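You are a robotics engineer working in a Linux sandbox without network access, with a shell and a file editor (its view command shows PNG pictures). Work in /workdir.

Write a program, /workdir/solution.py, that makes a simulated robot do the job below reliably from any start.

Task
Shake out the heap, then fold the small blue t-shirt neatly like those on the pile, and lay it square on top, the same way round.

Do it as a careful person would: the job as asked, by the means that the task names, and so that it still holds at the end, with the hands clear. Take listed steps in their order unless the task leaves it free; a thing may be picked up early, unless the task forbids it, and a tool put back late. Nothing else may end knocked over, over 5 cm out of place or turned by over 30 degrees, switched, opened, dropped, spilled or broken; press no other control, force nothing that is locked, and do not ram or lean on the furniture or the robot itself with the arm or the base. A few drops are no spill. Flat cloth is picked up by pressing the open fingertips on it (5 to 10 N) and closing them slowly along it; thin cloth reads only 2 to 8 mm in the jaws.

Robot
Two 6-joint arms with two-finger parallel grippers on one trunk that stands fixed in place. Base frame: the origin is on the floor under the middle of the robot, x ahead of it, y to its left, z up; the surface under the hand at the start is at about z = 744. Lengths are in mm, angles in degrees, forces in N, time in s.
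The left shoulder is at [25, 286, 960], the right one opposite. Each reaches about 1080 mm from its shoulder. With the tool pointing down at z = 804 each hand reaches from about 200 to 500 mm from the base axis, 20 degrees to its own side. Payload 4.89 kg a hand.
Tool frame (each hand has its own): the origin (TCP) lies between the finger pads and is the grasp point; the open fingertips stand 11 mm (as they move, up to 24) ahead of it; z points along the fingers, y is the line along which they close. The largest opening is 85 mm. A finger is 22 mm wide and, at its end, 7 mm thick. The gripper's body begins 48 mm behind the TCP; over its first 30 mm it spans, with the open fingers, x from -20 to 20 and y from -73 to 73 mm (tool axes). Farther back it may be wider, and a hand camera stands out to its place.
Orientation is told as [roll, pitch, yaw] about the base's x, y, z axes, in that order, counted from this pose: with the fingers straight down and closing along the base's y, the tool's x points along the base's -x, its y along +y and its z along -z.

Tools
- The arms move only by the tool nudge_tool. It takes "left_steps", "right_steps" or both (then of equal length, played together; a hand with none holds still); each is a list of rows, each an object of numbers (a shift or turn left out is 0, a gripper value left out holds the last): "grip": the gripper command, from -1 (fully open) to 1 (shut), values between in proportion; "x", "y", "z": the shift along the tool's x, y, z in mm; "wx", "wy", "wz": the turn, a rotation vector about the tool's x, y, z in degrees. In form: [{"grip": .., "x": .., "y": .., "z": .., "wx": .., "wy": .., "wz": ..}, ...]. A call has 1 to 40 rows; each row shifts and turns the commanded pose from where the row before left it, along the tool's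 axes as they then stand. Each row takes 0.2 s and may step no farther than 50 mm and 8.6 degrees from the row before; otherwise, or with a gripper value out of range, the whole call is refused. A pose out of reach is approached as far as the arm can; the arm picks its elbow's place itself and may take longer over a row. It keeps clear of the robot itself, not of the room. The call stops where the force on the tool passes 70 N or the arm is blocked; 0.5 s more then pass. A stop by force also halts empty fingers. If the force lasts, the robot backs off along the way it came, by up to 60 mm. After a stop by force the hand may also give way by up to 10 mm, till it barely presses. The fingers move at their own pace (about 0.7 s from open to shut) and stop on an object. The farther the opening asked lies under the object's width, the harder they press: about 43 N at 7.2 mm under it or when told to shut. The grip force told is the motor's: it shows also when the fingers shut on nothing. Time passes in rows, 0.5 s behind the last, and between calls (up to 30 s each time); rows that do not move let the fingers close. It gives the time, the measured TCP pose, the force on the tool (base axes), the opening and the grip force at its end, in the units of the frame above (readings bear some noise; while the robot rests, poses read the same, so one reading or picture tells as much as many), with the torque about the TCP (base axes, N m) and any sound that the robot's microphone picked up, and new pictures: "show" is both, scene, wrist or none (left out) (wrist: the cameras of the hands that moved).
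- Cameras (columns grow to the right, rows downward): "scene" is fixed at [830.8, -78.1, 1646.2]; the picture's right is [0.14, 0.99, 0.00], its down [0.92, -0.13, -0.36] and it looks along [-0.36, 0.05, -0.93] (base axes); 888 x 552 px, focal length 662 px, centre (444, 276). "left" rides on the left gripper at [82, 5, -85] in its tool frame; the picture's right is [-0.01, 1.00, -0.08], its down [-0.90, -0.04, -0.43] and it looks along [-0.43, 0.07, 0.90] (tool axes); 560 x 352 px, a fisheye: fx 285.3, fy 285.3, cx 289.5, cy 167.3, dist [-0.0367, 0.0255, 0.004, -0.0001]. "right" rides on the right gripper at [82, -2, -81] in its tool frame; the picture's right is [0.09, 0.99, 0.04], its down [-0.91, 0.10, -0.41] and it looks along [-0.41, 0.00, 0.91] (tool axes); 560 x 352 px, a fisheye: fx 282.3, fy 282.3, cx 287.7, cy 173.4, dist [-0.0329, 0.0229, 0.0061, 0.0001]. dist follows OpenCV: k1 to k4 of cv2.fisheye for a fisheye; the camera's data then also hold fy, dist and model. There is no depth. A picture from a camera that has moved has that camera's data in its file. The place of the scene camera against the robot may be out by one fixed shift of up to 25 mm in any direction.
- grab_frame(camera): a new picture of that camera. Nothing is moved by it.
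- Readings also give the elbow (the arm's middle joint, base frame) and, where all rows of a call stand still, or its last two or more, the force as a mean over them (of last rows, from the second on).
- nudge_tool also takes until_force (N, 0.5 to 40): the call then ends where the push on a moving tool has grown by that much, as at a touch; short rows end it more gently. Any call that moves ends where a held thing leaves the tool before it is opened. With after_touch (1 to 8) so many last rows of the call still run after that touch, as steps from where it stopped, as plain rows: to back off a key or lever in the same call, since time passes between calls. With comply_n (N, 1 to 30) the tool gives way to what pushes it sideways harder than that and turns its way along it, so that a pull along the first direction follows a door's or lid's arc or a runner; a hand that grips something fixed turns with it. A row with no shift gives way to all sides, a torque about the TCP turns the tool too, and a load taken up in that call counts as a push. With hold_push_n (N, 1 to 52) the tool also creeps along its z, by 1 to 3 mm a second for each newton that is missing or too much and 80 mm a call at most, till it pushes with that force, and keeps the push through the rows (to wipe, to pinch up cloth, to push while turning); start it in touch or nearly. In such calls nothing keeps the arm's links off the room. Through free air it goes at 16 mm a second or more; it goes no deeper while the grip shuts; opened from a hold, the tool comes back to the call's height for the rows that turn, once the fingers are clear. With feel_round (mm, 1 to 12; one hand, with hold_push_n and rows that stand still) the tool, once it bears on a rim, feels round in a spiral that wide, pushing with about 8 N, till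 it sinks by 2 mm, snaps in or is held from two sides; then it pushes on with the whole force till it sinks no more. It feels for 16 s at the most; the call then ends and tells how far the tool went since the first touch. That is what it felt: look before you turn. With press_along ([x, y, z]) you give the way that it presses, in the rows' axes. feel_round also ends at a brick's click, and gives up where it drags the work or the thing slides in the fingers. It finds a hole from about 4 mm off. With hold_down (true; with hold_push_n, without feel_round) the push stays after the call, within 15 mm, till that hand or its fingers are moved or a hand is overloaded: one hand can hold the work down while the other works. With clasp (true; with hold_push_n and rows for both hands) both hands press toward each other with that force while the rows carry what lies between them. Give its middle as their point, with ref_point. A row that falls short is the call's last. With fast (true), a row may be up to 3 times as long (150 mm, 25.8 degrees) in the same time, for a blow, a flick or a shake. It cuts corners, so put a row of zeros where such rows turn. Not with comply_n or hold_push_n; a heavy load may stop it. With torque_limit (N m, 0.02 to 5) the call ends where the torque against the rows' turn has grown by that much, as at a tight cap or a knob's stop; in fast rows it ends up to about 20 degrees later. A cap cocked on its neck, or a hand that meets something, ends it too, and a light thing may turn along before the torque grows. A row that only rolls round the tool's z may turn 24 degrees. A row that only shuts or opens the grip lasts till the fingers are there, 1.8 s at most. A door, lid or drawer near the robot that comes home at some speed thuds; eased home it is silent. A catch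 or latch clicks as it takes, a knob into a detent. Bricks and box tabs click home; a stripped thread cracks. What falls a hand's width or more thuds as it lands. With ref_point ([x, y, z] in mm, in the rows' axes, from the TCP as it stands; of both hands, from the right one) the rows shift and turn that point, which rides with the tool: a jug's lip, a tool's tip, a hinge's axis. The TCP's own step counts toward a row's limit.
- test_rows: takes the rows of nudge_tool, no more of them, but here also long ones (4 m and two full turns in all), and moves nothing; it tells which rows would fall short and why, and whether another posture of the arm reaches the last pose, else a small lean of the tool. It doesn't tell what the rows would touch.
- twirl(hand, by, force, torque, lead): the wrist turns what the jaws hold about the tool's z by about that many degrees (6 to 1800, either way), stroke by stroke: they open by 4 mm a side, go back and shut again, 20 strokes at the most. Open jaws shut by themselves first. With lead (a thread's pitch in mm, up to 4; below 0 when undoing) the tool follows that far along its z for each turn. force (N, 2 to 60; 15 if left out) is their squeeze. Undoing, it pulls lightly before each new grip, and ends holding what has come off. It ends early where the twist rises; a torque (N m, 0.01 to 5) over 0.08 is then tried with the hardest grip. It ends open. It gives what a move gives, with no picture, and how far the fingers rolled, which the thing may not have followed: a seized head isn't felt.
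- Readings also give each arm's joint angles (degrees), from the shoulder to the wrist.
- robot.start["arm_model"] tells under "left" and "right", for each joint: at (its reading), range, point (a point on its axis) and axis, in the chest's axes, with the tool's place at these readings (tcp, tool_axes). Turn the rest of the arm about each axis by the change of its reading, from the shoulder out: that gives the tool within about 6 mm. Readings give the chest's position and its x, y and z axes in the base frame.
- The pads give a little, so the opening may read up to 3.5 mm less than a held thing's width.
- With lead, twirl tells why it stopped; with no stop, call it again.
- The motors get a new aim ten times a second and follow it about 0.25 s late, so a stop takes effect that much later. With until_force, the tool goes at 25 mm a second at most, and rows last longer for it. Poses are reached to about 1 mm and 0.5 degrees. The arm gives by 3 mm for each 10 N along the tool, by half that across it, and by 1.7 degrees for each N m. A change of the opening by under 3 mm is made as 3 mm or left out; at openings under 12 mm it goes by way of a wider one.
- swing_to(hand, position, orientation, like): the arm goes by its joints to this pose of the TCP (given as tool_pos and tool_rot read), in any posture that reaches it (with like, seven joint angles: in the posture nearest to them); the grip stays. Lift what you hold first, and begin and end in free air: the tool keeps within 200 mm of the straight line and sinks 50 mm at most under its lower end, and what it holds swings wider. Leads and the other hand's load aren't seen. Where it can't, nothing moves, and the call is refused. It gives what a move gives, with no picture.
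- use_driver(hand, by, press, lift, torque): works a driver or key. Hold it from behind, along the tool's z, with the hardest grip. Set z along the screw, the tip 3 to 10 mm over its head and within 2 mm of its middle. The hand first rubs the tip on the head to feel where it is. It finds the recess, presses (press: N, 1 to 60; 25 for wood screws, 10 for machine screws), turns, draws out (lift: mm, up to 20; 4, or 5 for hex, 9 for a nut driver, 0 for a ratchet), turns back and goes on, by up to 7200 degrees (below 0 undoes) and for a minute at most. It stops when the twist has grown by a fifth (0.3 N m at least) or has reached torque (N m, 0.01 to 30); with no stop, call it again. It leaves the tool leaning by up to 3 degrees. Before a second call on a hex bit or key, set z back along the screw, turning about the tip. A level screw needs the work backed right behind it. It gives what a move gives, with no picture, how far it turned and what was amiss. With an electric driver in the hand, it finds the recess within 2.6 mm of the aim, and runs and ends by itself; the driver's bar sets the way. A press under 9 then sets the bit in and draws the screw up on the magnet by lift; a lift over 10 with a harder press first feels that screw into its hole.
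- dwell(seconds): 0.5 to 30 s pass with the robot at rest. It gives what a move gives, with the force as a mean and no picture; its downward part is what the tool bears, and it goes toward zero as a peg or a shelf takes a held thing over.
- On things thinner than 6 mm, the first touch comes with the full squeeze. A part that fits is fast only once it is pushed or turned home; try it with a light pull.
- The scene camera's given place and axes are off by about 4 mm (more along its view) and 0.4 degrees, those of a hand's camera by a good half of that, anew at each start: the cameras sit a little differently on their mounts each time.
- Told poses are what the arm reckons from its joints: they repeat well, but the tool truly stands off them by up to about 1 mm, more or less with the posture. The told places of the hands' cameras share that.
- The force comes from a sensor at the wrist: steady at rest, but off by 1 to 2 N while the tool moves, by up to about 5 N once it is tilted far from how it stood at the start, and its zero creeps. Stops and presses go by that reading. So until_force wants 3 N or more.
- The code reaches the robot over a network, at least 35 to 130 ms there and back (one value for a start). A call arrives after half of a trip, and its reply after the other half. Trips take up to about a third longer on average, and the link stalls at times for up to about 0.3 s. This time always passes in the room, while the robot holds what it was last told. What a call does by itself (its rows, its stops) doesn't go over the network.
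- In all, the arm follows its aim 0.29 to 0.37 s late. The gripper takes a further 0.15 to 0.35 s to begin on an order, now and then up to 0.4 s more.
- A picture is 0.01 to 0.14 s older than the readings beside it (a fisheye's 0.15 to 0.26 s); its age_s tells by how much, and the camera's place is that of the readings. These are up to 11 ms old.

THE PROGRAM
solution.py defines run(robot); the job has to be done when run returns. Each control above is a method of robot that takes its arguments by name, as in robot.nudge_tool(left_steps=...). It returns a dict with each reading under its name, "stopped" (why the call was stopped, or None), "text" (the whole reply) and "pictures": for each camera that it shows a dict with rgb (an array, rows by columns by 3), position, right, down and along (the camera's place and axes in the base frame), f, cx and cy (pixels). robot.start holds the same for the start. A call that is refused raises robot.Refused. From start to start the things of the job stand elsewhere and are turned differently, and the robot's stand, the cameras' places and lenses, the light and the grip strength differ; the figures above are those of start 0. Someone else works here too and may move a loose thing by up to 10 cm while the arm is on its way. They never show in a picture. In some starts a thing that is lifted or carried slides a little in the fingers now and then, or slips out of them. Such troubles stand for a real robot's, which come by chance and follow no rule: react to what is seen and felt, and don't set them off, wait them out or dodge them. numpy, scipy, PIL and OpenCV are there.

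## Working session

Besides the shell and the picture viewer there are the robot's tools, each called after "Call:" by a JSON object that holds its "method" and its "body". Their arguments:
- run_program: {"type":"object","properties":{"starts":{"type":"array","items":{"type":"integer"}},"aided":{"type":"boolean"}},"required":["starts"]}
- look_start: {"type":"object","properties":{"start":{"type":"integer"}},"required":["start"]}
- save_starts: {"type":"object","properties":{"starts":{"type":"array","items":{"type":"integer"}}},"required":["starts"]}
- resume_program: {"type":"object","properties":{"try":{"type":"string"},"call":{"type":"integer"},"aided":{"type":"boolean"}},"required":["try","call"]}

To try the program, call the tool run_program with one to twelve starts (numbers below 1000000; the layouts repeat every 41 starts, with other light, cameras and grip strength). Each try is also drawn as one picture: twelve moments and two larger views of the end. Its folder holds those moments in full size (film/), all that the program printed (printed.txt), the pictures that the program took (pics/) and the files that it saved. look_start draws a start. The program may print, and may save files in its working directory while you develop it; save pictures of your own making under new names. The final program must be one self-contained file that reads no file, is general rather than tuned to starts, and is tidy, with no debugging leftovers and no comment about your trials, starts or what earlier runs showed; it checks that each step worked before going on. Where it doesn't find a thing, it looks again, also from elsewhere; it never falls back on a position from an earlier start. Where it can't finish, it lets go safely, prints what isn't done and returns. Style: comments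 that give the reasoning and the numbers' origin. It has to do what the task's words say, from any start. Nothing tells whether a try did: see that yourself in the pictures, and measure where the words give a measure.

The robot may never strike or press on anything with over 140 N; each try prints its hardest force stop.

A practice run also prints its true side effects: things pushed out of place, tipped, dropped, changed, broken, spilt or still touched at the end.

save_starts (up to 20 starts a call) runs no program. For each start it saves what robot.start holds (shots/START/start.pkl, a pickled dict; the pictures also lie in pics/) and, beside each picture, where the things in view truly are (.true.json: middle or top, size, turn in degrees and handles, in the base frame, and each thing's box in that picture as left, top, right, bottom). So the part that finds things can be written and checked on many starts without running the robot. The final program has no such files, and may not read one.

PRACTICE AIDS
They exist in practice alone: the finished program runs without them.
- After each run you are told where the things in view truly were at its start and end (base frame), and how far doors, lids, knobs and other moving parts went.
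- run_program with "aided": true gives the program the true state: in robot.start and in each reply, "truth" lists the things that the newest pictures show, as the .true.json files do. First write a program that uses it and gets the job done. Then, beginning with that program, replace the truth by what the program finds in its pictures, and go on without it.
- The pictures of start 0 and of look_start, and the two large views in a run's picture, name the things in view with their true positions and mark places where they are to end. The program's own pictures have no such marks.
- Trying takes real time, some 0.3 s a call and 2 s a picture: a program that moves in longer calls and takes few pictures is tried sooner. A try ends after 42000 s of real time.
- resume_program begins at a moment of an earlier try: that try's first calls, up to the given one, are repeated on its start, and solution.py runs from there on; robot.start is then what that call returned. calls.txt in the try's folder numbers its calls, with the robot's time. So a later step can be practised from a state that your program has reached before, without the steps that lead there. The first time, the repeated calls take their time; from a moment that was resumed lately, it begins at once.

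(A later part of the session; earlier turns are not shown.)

View /workdir/pics/m0.png

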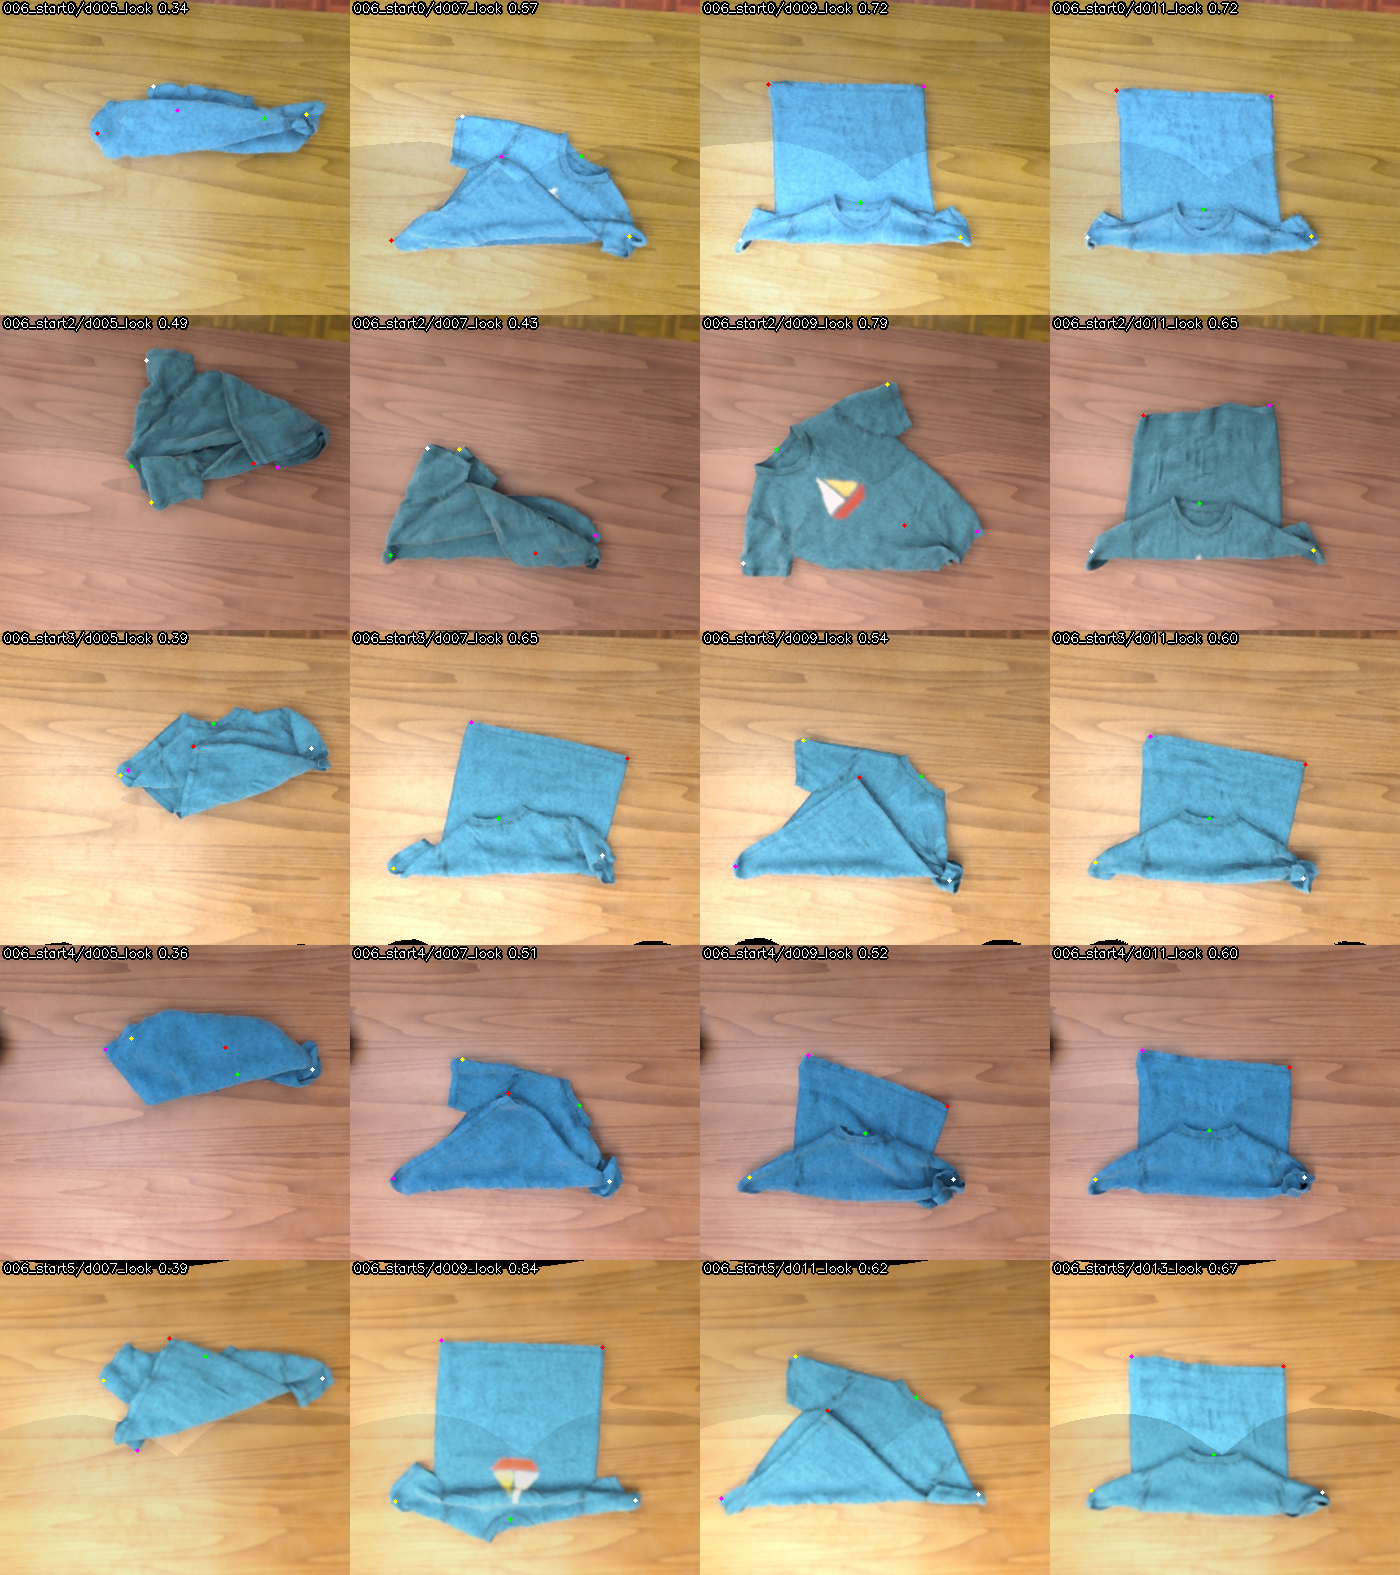

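View /workdir/pics/m1.png

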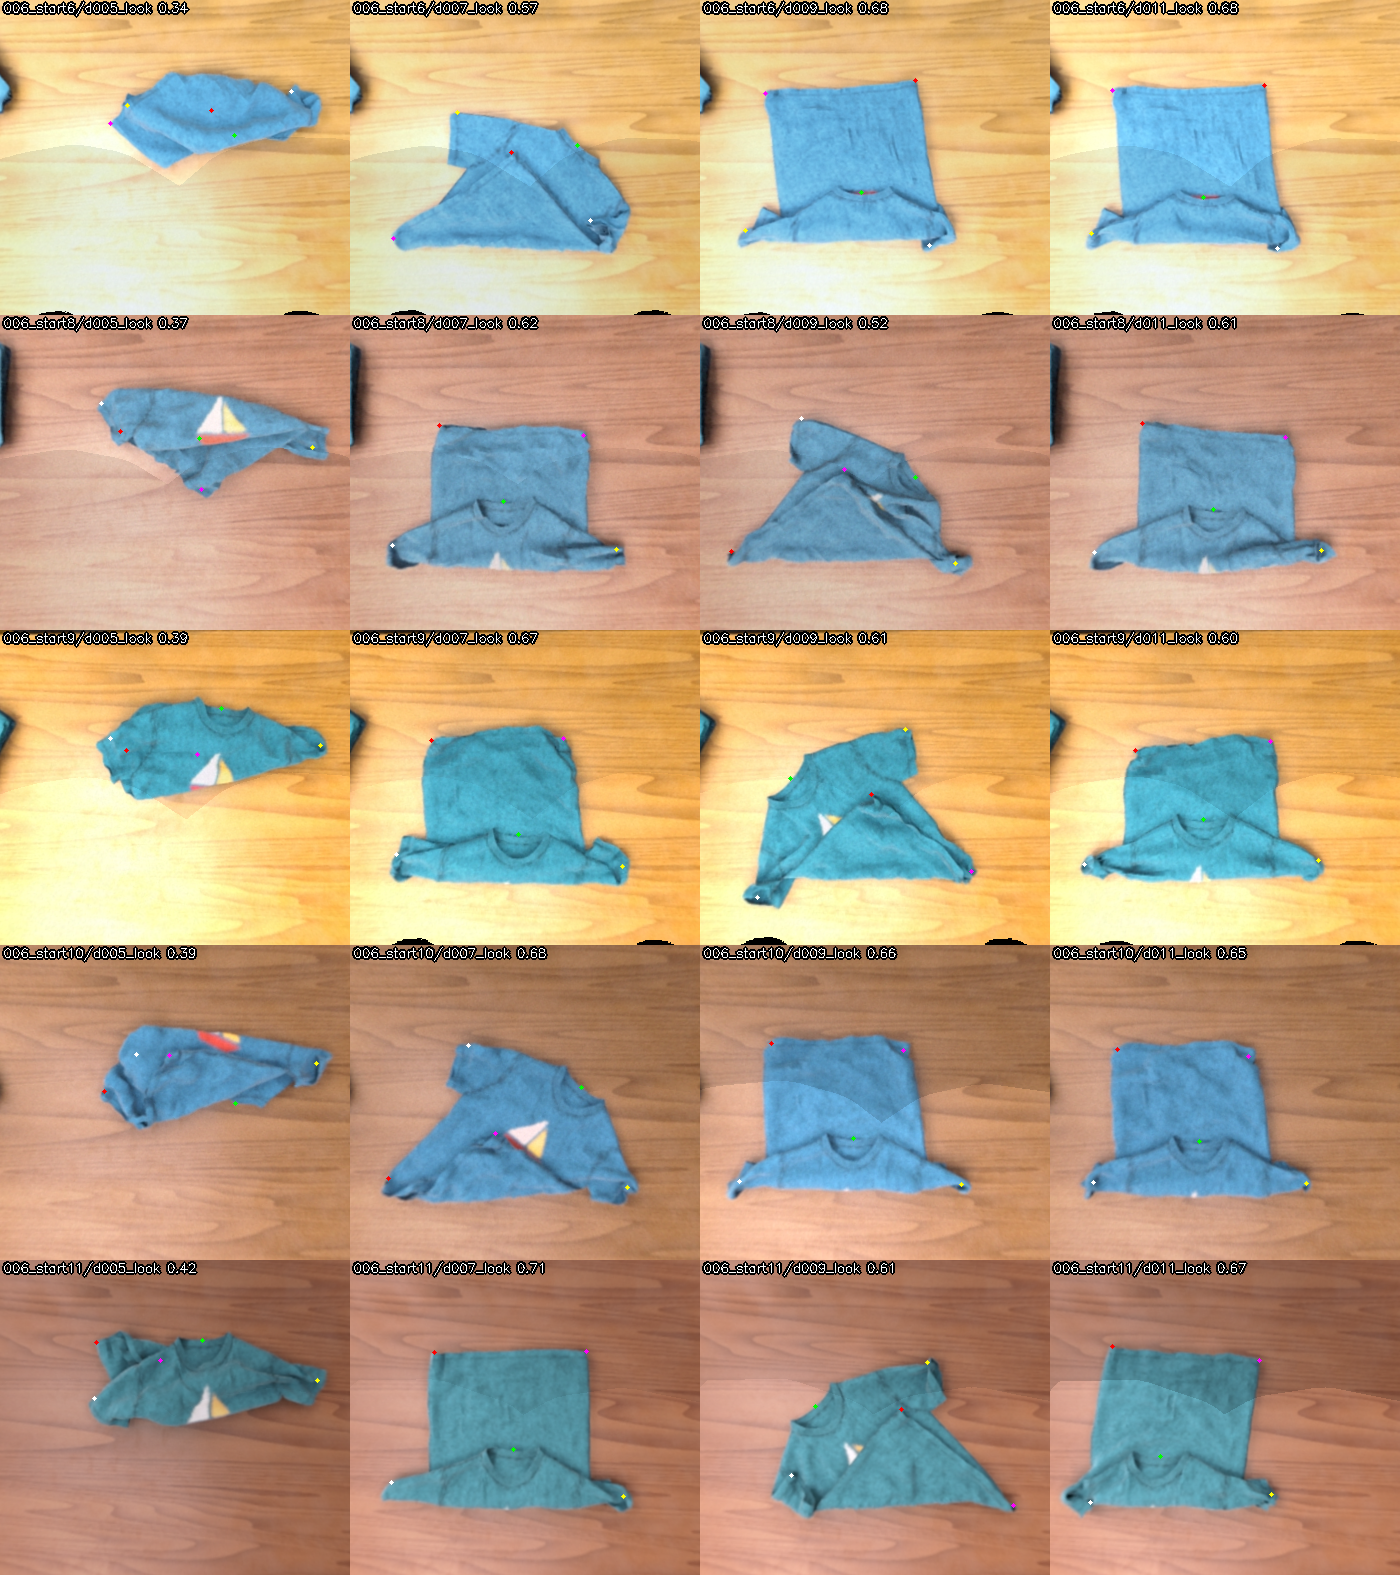

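```bash
cd /workdir; ls; wc -l src/*.py dev/*.py; cat src/a_geo.py src/b_arm.py
```

```text
dev
pics
runs
shots
solution.py
src
start0
   74 src/a_geo.py
  140 src/b_arm.py
  113 src/c_body.py
   31 src/d_room.py
   78 src/e_view.py
   87 src/f_hands.py
   19 dev/dbg.py
   20 dev/e1.py
   32 dev/e2.py
   18 dev/e3.py
  102 dev/e4.py
   31 dev/fake.py
   31 dev/geo.py
   30 dev/kin.py
   12 dev/lib.py
   12 dev/mont.py
   39 dev/mot.py
   14 dev/stages.py
   28 dev/t1.py
   35 dev/t2.py
   25 dev/t3.py
   16 dev/t4.py
    7 dev/t5.py
    8 dev/t6.py
   28 dev/vis.py
 1030 total
import itertools

import cv2
import numpy as np
from scipy import ndimage as ndi
from scipy.spatial import cKDTree
from scipy.spatial.transform import Rotation

HANDS = ("left", "right")
LEFT, RIGHT = 0, 1
DOWN = np.diag([-1.0, 1.0, -1.0])  # tool axes at roll = pitch = yaw = 0
UP = np.array([0.0, 0.0, 1.0])


class Trouble(Exception):
    """A step did not work; the caller looks again and decides anew."""


# ---------------------------------------------------------------- geometry

def norm(v):
    return np.linalg.norm(v, axis=-1)


def dot(a, b):
    return np.einsum("...i,...i->...", a, b)


def unit(v):
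    v = np.asarray(v, float)
    return v / np.maximum(norm(v), 1e-9)[..., None]


def heading(v):
    return float(np.degrees(np.arctan2(v[1], v[0])))


def toward(degrees):
    return np.array([np.cos(np.radians(degrees)), np.sin(np.radians(degrees))])


def wrap(degrees):
    return (degrees + 180.0) % 360.0 - 180.0


def turned(points, degrees):
    """Points (2D or 3D) turned about the vertical through the origin."""
    c, s = toward(degrees)
    out = np.array(points, float)
    out[..., :2] = out[..., :2] @ np.array([[c, s], [-s, c]])
    return out


def project(cam, points):
    """Pixels of base-frame points; what lies behind the lens lands far outside."""
    d = np.asarray(points, float) - cam["position"]
    x, y, z = (d @ np.asarray(cam[k]) for k in ("right", "down", "along"))
    r = np.maximum(np.hypot(x, y), 1e-9)
    angle = np.arctan2(r, z)
    if cam.get("model") == "fisheye":
        bent = angle * np.polyval([*cam["dist"][::-1], 1.0], angle ** 2)
    else:
        bent = np.tan(np.minimum(angle, 1.45))
    scale = np.where(angle < 1.45, bent, 50.0) / r
    return np.stack([cam["cx"] + cam["f"] * x * scale,
                     cam["cy"] + cam.get("fy", cam["f"]) * y * scale], -1)


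def sample(image, pixels):
    """Image values at a 2D array of pixels, zero outside the picture."""
    pixels = pixels.astype(np.float32)
    return cv2.remap(image, pixels[..., 0], pixels[..., 1], cv2.INTER_LINEAR)


# ---------------------------------------------------------------- the arms
# A hand's pose is six numbers: the place of the shut fingertips, the lean of the
# fingers toward x and y (degrees), and the spin about the vertical.

TIP = 24.0  # shut fingertips ahead of the TCP
# Link sizes from robot.start["arm_model"]; the left arm mirrors the right one.
ARM_BASE = np.array([60.0, -420.0, 960.0])
UPPER_ARM, FOREARM, SHOULDER_OUT, WRIST_OUT, WRIST, HAND = 425.0, 392.0, 138.0, 134.0, 100.0, 242.3
# Capsules: foot, shoulder, upper arm, elbow, forearm, two wrist housings, gripper,
# knuckles, fingers, camera. They touch about where test_rows says that the links meet.
LINK_RADII = np.array([65.0, 62, 50, 62, 42, 44, 44, 44, 24, 14, 26])


def tool_axes(pose):
    flat = np.reshape(pose, (-1, 6))
    lean = Rotation.from_rotvec(flat[:, [4, 3, 5]] * [1, -1, 0], degrees=True)
    spin = Rotation.from_rotvec(flat[:, 5:] * UP, degrees=True)
    return ((lean * spin).as_matrix() @ DOWN).reshape(np.shape(pose)[:-1] + (3, 3))


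def pose_of(tcp, axes, spin_near):
    z = axes[:, 2]
    lean = unit(z[:2]) * np.degrees(np.arccos(np.clip(-z[2], -1, 1)))
    rest = DOWN @ tool_axes([0, 0, 0, *lean, 0]).T @ axes @ DOWN
    return np.array([*(tcp + TIP * z), *lean, spin_near + wrap(heading(rest[:, 0]) - spin_near)])


def posture(hand, poses):
    """Inverse kinematics, elbow up. Gives the capsules' ends (n, 11, 2, 3) and the
    room left to each limit of the arm (mm or degrees, negative when past it)."""
    mirror = np.array([1.0, 1.0 if hand == RIGHT else -1.0, 1.0])
    x, y, z = np.moveaxis(tool_axes(poses), -1, 0) * mirror
    tcp = poses[:, :3] * mirror - TIP * z
    head = tcp - HAND * z
    out = head - ARM_BASE
    radius = norm(out[:, :2])
    pan = np.arctan2(out[:, 1], out[:, 0]) - np.arcsin(np.minimum(WRIST_OUT / radius, 1))
    ahead = np.stack([np.cos(pan), np.sin(pan), 0 * pan], -1)
    side = np.cross(UP, ahead)
    link = unit(np.cross(z, side))
    wrist2 = head - WRIST * link
    wrist1 = wrist2 - WRIST_OUT * side
    far, high = dot(wrist1 - ARM_BASE, ahead), wrist1[:, 2] - ARM_BASE[2]
    reach = np.hypot(far, high)
    bend = np.arccos(np.clip((reach ** 2 - UPPER_ARM ** 2 - FOREARM ** 2)
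                             / (2 * UPPER_ARM * FOREARM), -1, 1))
    lift = np.arctan2(far, high) - np.arctan2(FOREARM * np.sin(bend),
                                              UPPER_ARM + FOREARM * np.cos(bend))
    base = ARM_BASE + 0 * tcp
    elbow = base + UPPER_ARM * (np.sin(lift)[:, None] * ahead + np.cos(lift)[:, None] * UP)
    pitch = np.degrees(lift + bend + np.arctan2(link[:, 2], dot(link, ahead)))
    swing = np.degrees(np.arcsin(dot(z, side)))
    about = np.degrees(pan) - mirror[1] * poses[:, 5]
    roll = about + wrap(np.degrees(np.arctan2(dot(np.cross(x, link), z), -dot(link, x))) - about)
    ends = np.array([
        (base - 150 * UP, base), (base, base + 180 * side),
        (base + SHOULDER_OUT * side, elbow + SHOULDER_OUT * side), (elbow + 180 * side, elbow),
        (elbow, wrist1), (wrist1 - 12 * side, wrist2), (wrist2 - 20 * link, head),
        (head - 20 * z, tcp - 110 * z), (tcp - 60 * z - 45 * y, tcp - 60 * z + 45 * y),
        (tcp - 50 * z, tcp + 10 * z), (tcp - 95 * z - 45 * x, tcp - 92 * z + 84 * x)])
    room = np.stack([806 - reach, reach - 215, radius - 230, pitch + 55, 260 - pitch,
                     65 - abs(swing), 168 - abs(roll), np.degrees(lift) + 40], -1)
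    return np.moveaxis(ends, 2, 0) * mirror, room


def gaps(ends_a, radii_a, ends_b, radii_b):
    """For each capsule of a, its distance to the nearest capsule of b."""
    a, b = ends_a[..., :, None, :, :], ends_b[..., None, :, :, :]
    u, v = a[..., 1, :] - a[..., 0, :], b[..., 1, :] - b[..., 0, :]
    w = a[..., 0, :] - b[..., 0, :]
    uu, uv, vv, uw, vw = dot(u, u), dot(u, v), dot(v, v), dot(u, w), dot(v, w)
    s = np.clip((uv * vw - vv * uw) / (uu * vv - uv ** 2 + 1e-6), 0, 1)
    t = np.clip((uv * s + vw) / vv, 0, 1)
    s = np.clip((uv * t - uw) / uu, 0, 1)
    return (norm(w + s[..., None] * u - t[..., None] * v) - radii_b).min(-1) - radii_a


class Planner:
    """Bends a two-handed path until both arms keep clear of each other and the room."""

    FIXED = 1e3  # weight of a number that must stay as given

    def __init__(self, table):
        self.table = table
        self.bars = np.zeros((0, 2, 3))

    def shortfall(self, path):
        """By how much each margin is missed at each of the (n, 2, 6) poses."""
        arms = [posture(hand, path[:, hand]) for hand in (LEFT, RIGHT)]
        room = [gaps(arms[LEFT][0][:, 1:], LINK_RADII[1:], arms[RIGHT][0][:, 3:], LINK_RADII[3:]) - 30]
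        for ends, limits in arms:
            over = (ends[..., 2].min(-1) - LINK_RADII - self.table)[:, [5, 7, 8, 10]]
            room += [limits, over - [70, 45, 12, 35],
                     gaps(ends[:, 6:], LINK_RADII[6:], ends[:, :3], LINK_RADII[:3]) - 40]
            if len(self.bars):
                room.append(gaps(ends[:, 3:], LINK_RADII[3:], self.bars, 10.0) - 40)
        return np.maximum(-np.concatenate(room, -1), 0)

    def refine(self, path, wish, weight, level=None, evenness=1.0):
        """Damped least squares on the distance from the wish, on unevenness and on missed
        margins. level is {pose number: hands whose two fingertips must be equally high}.
        Gives the path, its cost and its largest shortfall."""
        n = len(path)
        free = (weight < self.FIXED).ravel()
        steps = np.diff(np.eye(n), axis=0)
        stiff = np.kron(steps.T @ steps, np.diag(np.tile([0.04, 0.04, 0.04, 0.3, 0.3, 0.2], 2) ** 2))
        stiff = evenness ** 2 * stiff + np.diag(np.where(free, weight.ravel(), 0) ** 2)
        levelled = np.zeros((n, 2))
        for index, hands in (level or {}).items():
            levelled[index, hands] = 100.0

        def faults(paths):
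            short = self.shortfall(paths.reshape(-1, 2, 6)).reshape(paths.shape[:-2] + (-1,))
            return np.concatenate([short, levelled * tool_axes(paths)[..., 2, 1]], -1)

        def cost(x, fault):
            return (fault ** 2).sum() + (x - wish).ravel() @ stiff @ (x - wish).ravel()

        fault, damping = faults(path), 0.03
        now = cost(path, fault)
        for _ in range(40):
            slope = (faults(path + 0.05 * np.eye(12).reshape(12, 1, 2, 6)) - fault) / 0.05
            hessian = stiff.copy()
            for i in range(n):
                hessian[12 * i:12 * i + 12, 12 * i:12 * i + 12] += slope[:, i] @ slope[:, i].T
            gradient = dot(slope, fault).T.ravel() + stiff @ (path - wish).ravel()
            hessian, step, gain = hessian[np.ix_(free, free)], np.zeros(12 * n), 0.0
            while gain <= 0 and damping < 1e3:
                step[free] = np.linalg.solve(hessian + damping * np.eye(free.sum()), -gradient[free])
                trial = path + step.reshape(path.shape) * min(1, 25 / (abs(step).max() + 1e-9))
                trial_fault = faults(trial)
                gain = now - cost(trial, trial_fault)
                damping *= 0.3 if gain > 0 else 5
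            if gain > 0:
                path, fault, now = trial, trial_fault, now - gain
            if gain <= 0.002 * now:
                break
        return path, now, abs(fault).max()
```

```bash
cd /workdir; cat src/c_body.py src/d_room.py src/e_view.py src/f_hands.py
```

```text
# ---------------------------------------------------------------- moving

ROW_TIME = 0.2
FULL_OPEN = 85.0
PARKED = np.array([150.0, -60.0, 1080.0, 0.0, 0.0, 60.0])  # right hand, over the robot's own bench


class Body:
    """The two arms: plans paths, plays them as rows and keeps the commanded poses."""

    def __init__(self, robot, table):
        self.robot = robot
        self.reply = robot.start
        self.planner = Planner(table)
        self.aim = np.zeros((2, 6))
        self.aim = self.measured()

    def reading(self, name):
        return np.array([self.reply[f"{hand}_{name}"] for hand in HANDS], float)

    def measured(self):
        axes = Rotation.from_euler("xyz", self.reading("tool_rot"), degrees=True).as_matrix() @ DOWN
        return np.array([pose_of(*hand) for hand in zip(self.reading("tool_pos"), axes, self.aim[:, 5])])

    def picture(self, camera):
        return self.robot.grab_frame(camera=camera)["pictures"][camera]

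    def send(self, rows, **options):
        self.reply = self.robot.nudge_tool(**{f"{HANDS[h]}_steps": r for h, r in rows.items()}, **options)

    def play(self, path, speed=225.0, opening=None, **options):
        """Goes through the (n, 2, 6) poses at that speed (mm/s); opening is {hand: mm}."""
        opening = opening or {}
        path = np.concatenate([self.aim[None], path])
        hands = [h for h in (LEFT, RIGHT) if h in opening or np.ptp(path[:, h], axis=0).max() > 0.01]
        if not hands:
            return
        shifts, turns = self.steps(path)
        if not options.get("fast"):
            rows = np.maximum(norm(shifts) / (speed * ROW_TIME), norm(turns) / 7.8).max(1) + 1e-6
            clock = np.concatenate([[0], np.cumsum(rows)])
            ticks = np.linspace(0, clock[-1], int(np.ceil(clock[-1])) + 1)
            path = np.apply_along_axis(lambda values: np.interp(ticks, clock, values), 0, path)
            shifts, turns = self.steps(path)
        rows = {h: [dict(zip(("x", "y", "z", "wx", "wy", "wz"), map(float, (*shift, *turn))))
                    for shift, turn in zip(shifts[:, h], turns[:, h])] for h in hands}
        for hand, width in opening.items():
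            rows[hand][0].update(grip_row(width))
        for first in range(0, len(shifts), 40):
            self.send({h: r[first:first + 40] for h, r in rows.items()}, **options)
            self.aim = path[min(first + 40, len(shifts))].copy()
            # A hand that runs out of a quick move reads up to 10 mm behind its aim.
            if self.reply["stopped"] or norm((self.measured() - self.aim)[:, :3]).max() > 15:
                self.aim = self.measured()
                if "until_force" in options and self.reply["stopped"]:
                    return
                raise Trouble(self.reply["stopped"] or "a hand fell short of its aim")

    @staticmethod
    def steps(path):
        """Shifts and turns from pose to pose, in the tool's axes."""
        axes = tool_axes(path)
        back = axes[:-1].swapaxes(-1, -2)
        shifts = (back @ np.diff(path[..., :3] - TIP * axes[..., 2], axis=0)[..., None])[..., 0]
        turns = Rotation.from_matrix((back @ axes[1:]).reshape(-1, 3, 3)).as_rotvec(degrees=True)
        return shifts, turns.reshape(shifts.shape)

    def shifted(self, hands, shift):
        poses = self.aim.copy()
        poses[hands, :3] += shift
        return poses

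    def route(self, start, goal):
        """A clear way between two pairs of poses for empty hands, or None."""
        count = int(max(norm((goal - start)[:, :3]).max() / 50, abs(goal - start)[:, 3:].max() / 15)) + 4
        shares = np.linspace(0, 1, count)[:, None, None]
        moving = abs(goal - start).max(1) > 0.01
        for rise, give_way in ((60, 0), (60, 150), (250, 300)):
            wish = start + (goal - start) * shares
            bulge = np.sin(np.pi * shares[:, 0]) ** 0.5
            wish[:, :, 2] += bulge * np.minimum([rise, 60], 0.5 * norm((goal - start)[:, :2]) + give_way)
            wish[:, RIGHT, :2] += give_way * bulge * unit(PARKED[:2] - wish[:, RIGHT, :2])
            weight = np.tile([0.01, 0.01, 0.1, 0.01, 0.01, 0.01], (count, 2, 1))
            weight[[0, -1]] = Planner.FIXED
            if not give_way:
                weight[:, ~moving] = Planner.FIXED
            path = self.planner.refine(wish, wish, weight)[0]
            short = self.planner.shortfall(path).max(1)
            if short[1:-1].max() <= max(8, short[0]):
                return path
        return None

    def travel(self, goal, opening=None):
        path = self.route(self.aim, np.array(goal))
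        if path is None:
            raise Trouble("no clear way for the arms")
        self.play(path[1:], opening=opening)

    def aim_camera(self, eye, lean, spin=0.0):
        """Brings the left camera to the place eye, the right hand out of its view."""
        pose = np.array([0, 0, 0, *lean, spin], float)
        pose[:3] = eye - tool_axes(pose) @ [80, 0, -83 - TIP]  # the camera's place on the hand
        wish = np.array([[pose, PARKED]])
        weight = np.array([[[0.05, 0.05, 0.02, 0.2, 0.2, 0.2], [Planner.FIXED] * 6]])
        self.travel(self.planner.refine(wish, wish, weight)[0][0], opening={LEFT: FULL_OPEN})
        self.reply = self.robot.dwell(seconds=0.5)  # pictures are up to 0.26 s older than their poses
        return self.picture("left")


def grip_row(width):
    return {"grip": float(1 - 2 * width / FULL_OPEN)}


# ---------------------------------------------------------------- the airer

# Its bars about the crossing of the side that faces the table (z from the table top),
# triangulated from pictures: two slanted poles, two top rails, two middle rails.
AIRER = np.array([[[0, 0, -22], [-211, 0, 553]], [[0, 0, -22], [211, 0, 553]],
                  [[-211, 0, 553], [-211, -600, 553]], [[211, 0, 553], [211, -600, 553]],
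                  [[-128, 0, 318], [-128, -600, 318]], [[128, 0, 318], [128, -600, 318]]], float)


def find_airer(cams, table):
    """Places the airer's bars where all pictures show thin white lines."""
    lines = []
    for cam in cams:
        pale = cv2.GaussianBlur(cam["rgb"].min(-1).astype(np.float32), (0, 0), 1.0)
        lines.append(np.minimum(cv2.morphologyEx(pale, cv2.MORPH_TOPHAT, np.ones((21, 21))), 70))
    shares = np.linspace(0.05, 1, 16)[:, None]
    marks = np.concatenate([a + (b - a) * shares * (1 if i < 2 else 0.2)  # washing hides the rails
                            for i, (a, b) in enumerate(AIRER[:4])])
    best = np.array([650.0, -170.0, 0.0])
    for span, step, blur in ((200, 10, 4.0), (16, 4, 1.5)):
        shifts = np.arange(-span, span + 1.0, step)
        places = np.array([(best[0] + x, best[1] + y, table) for x in shifts for y in shifts])
        images = [cv2.GaussianBlur(line, (0, 0), blur) for line in lines]
        yaws = best[2] + np.linspace(-1, 1, 9) * (2 + span / 20)
        scores = np.array([sum(sample(image, project(cam, places[:, None] + turned(marks, yaw))).mean(1)
                               for image, cam in zip(images, cams)) for yaw in yaws])
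        i, j = np.unravel_index(scores.argmax(), scores.shape)
        best = np.array([*places[j, :2], yaws[i]])
    return turned(AIRER, best[2]) + [best[0], best[1], table], scores.max()


# ---------------------------------------------------------------- the table from above

CELL = 2.0  # mm a cell of the top view
CORNER = np.array([150.0, -300.0])  # base-frame place of its first cell
CELLS = (480, 680)


def to_cell(points):
    return (np.asarray(points)[..., :2] - CORNER) / CELL


def blueness(rgb):
    """Above zero on blue and teal cloth, below on wood, whatever the brightness."""
    r, g, b = np.moveaxis(cv2.GaussianBlur(rgb.astype(np.float32), (0, 0), 0.7), -1, 0)
    return (b - r) / (r + g + b + 30)


class TopView:
    """Pictures laid onto a level plane, less what the arms hide."""

    def __init__(self, shots, height):
        self.points = np.moveaxis(np.indices(CELLS), 0, -1) * CELL + CORNER
        plane = np.dstack([self.points, np.full(CELLS, height)])
        best = np.zeros(CELLS, np.float32)
        self.rgb = np.zeros(CELLS + (3,), np.uint8)
        for cam, poses in shots:
            pixels = project(cam, plane)
            quality = sample(self.clear_part(cam, poses), pixels)
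            self.rgb[quality > best] = sample(cam["rgb"], pixels)[quality > best]
            best = np.maximum(best, quality)
        self.seen = best > 2
        self.blue = blueness(self.rgb)

    @staticmethod
    def clear_part(cam, poses):
        """For each pixel, its distance from the picture's rim and from the arms."""
        clear = np.zeros(cam["rgb"].shape[:2], np.uint8)
        clear[1:-1, 1:-1] = 1
        balls = []
        for hand in (LEFT, RIGHT):
            ends, axes = posture(hand, poses[hand][None])[0][0], tool_axes(poses[hand])
            links = list(zip(ends, LINK_RADII))
            if norm(cam["position"] - poses[hand, :3]) < 200:  # its own hand: only the open fingers show
                links = links[:7] + [(poses[hand, :3] + np.array(ends) * [1, side, 1] @ axes.T, radius)
                                     for side in (-1, 1) for ends, radius in
                                     (([[0, 47, -20], [0, 50, -55]], 15), ([[0, 72, -60], [0, 30, -68]], 19))]
            balls += [(centre, radius) for (a, b), radius in links for centre in np.linspace(a, b, 12)]
        for centre, radius in balls:
            size = 1.1 * cam["f"] * np.arcsin(min(1, radius / norm(centre - cam["position"])))
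            cv2.circle(clear, tuple(map(int, project(cam, centre))), int(size), 0, -1)
        return cv2.distanceTransform(clear, cv2.DIST_L2, 3)

    def cloths(self):
        """Masks of the blue things, with their prints filled in."""
        wood = np.median(self.blue[self.seen & (self.blue < 0.03)])
        sure = self.seen & (self.blue > 0.06)
        if sure.sum() < 500:
            return []
        mask = self.seen & (self.blue > max(0.0, (wood + np.median(self.blue[sure])) / 2))
        labels, count = ndi.label(ndi.binary_fill_holes(ndi.binary_opening(mask)))
        found = [labels == i + 1 for i in range(count) if (sure & (labels == i + 1)).sum() * CELL ** 2 > 6000]
        return found


def outline(mask):
    """A mask's rim as base-frame points 2 mm apart, anticlockwise from above."""
    rim = max(cv2.findContours(mask.astype(np.uint8), cv2.RETR_EXTERNAL, cv2.CHAIN_APPROX_NONE)[0], key=len)
    rim = ndi.gaussian_filter1d(rim[:, 0, ::-1] * CELL + CORNER, 1.0, axis=0, mode="wrap")
    return resampled(rim if cv2.contourArea(rim.astype(np.float32), True) > 0 else rim[::-1], 2.0)


def resampled(loop, spacing):
    loop = np.vstack([loop, loop[:1]])
    run = np.concatenate([[0], np.cumsum(norm(np.diff(loop, axis=0)))])
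    at = np.linspace(0, run[-1], int(run[-1] / spacing), endpoint=False)
    return np.stack([np.interp(at, run, loop[:, k]) for k in (0, 1)], -1)


# ---------------------------------------------------------------- handling cloth

TABLE_GUESS = 744.0  # from the brief; the true height is felt at the start
HOVER = 70.0  # fingertips over the table before a pinch and after letting go
WORK_MIDDLE = np.array([520.0, 450.0])  # free table that both hands reach


class Handler(Body):
    """Pinching, carrying and laying down cloth."""

    @property
    def table(self):
        return self.planner.table

    def feel_table(self, spot):
        """Touches bare table with the shut left fingers."""
        self.travel([[*spot, TABLE_GUESS + 30, 0, 0, 0], PARKED], opening={LEFT: 0.0})
        self.play([self.shifted([LEFT], -60 * UP)], speed=15, until_force=5)
        if not self.reply["stopped"]:
            raise Trouble("the table was not felt")
        self.reply = self.robot.dwell(seconds=0.5)
        self.planner.table = self.measured()[LEFT, 2]
        self.play([self.shifted([LEFT], 30 * UP)])
        self.settle()

    def settle(self):
        """After a move that force ended, takes the aim from the hands at rest in free air."""
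        self.reply = self.robot.dwell(seconds=0.5)
        self.aim = self.measured()

    def plan_carry(self, tracks, closings, twists=(0,)):
        """The best way to pinch and carry. tracks is {hand: (n, 4) x, y, height over the
        table, turn of the cloth}, starting at the pinch; closings is {hand: the heading
        along which its jaws should close}, from which they may differ by one of twists.
        Gives (cost, path) with a hovering pose added at each end, or None."""
        hands = list(tracks)
        count = len(tracks[hands[0]]) + 2
        wish = np.tile([self.aim[LEFT], PARKED], (count, 1, 1))
        weight = np.full(wish.shape, Planner.FIXED)
        for hand, track in tracks.items():
            track = np.array(track, float)[[0, *range(count - 2), -1]]
            track[[0, -1], 2] += HOVER
            wish[:, hand] = np.insert(track + [0, 0, self.table, 0], [3, 3], 0, axis=1)
            weight[:, hand, 3:] = [0.08, 0.08, 0.12]
            weight[:2, hand, 5] = Planner.FIXED
        choices = [[(spin, twist) for twist in twists for spin in closings[hand] + twist + np.arange(-450, 451, 180)
                    if abs(spin + wish[:, hand, 5] - (15, 50)[hand]).max() < 175] for hand in hands]
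        tried = []
        for choice in itertools.product(*choices):
            guess = wish.copy()
            guess[:, hands, 5] += [spin for spin, _ in choice]
            # A quick trial on three poses picks the spins worth planning in full.
            few = [1, count // 2, count - 2]
            _, cost, short = self.planner.refine(guess[few], guess[few], weight[few], level={0: hands}, evenness=0.3)
            extra = sum(0.1 * twist ** 2 for _, twist in choice)
            tried.append((cost + extra + 20 * short, extra, guess))
        plans = []
        for _, extra, guess in sorted(tried, key=lambda t: t[0])[:5]:
            path, cost, short = self.planner.refine(guess, guess, weight, level={1: hands})
            if short < 8:
                plans.append((cost + extra, path))
            if len(plans) == 2:
                break
        return min(plans, key=lambda plan: plan[0], default=None)

    def pinch(self, path, hands, opening, height):
        """Goes to the first two poses of a planned carry and pinches the cloth there."""
        self.travel(path[0], opening={hand: opening for hand in hands})
        near = path[1].copy()
        near[hands, 2] = self.table + height
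        self.play([near], speed=150)
        rows = [{}] * int(2 + height / 5) + [grip_row(width) for width in (0.66 * opening, 0.36 * opening, 0)]
        self.send({hand: rows for hand in hands}, hold_push_n=7)
        # The press moved the aim along the fingers: to where they are, plus 2 mm that the arm gives.
        for hand in hands:
            along = tool_axes(self.aim[hand])[:, 2]
            self.aim[hand, :3] += along * ((self.measured() - self.aim)[hand, :3] @ along + 2)
        self.check_hold(hands)

    def check_hold(self, hands):
        if self.reading("grip_width")[hands].min() < 0.8:
            raise Trouble("the cloth is not in the jaws")

    def let_go(self, hands, opening=30.0):
        self.send({hand: [grip_row(opening)] for hand in hands})
```

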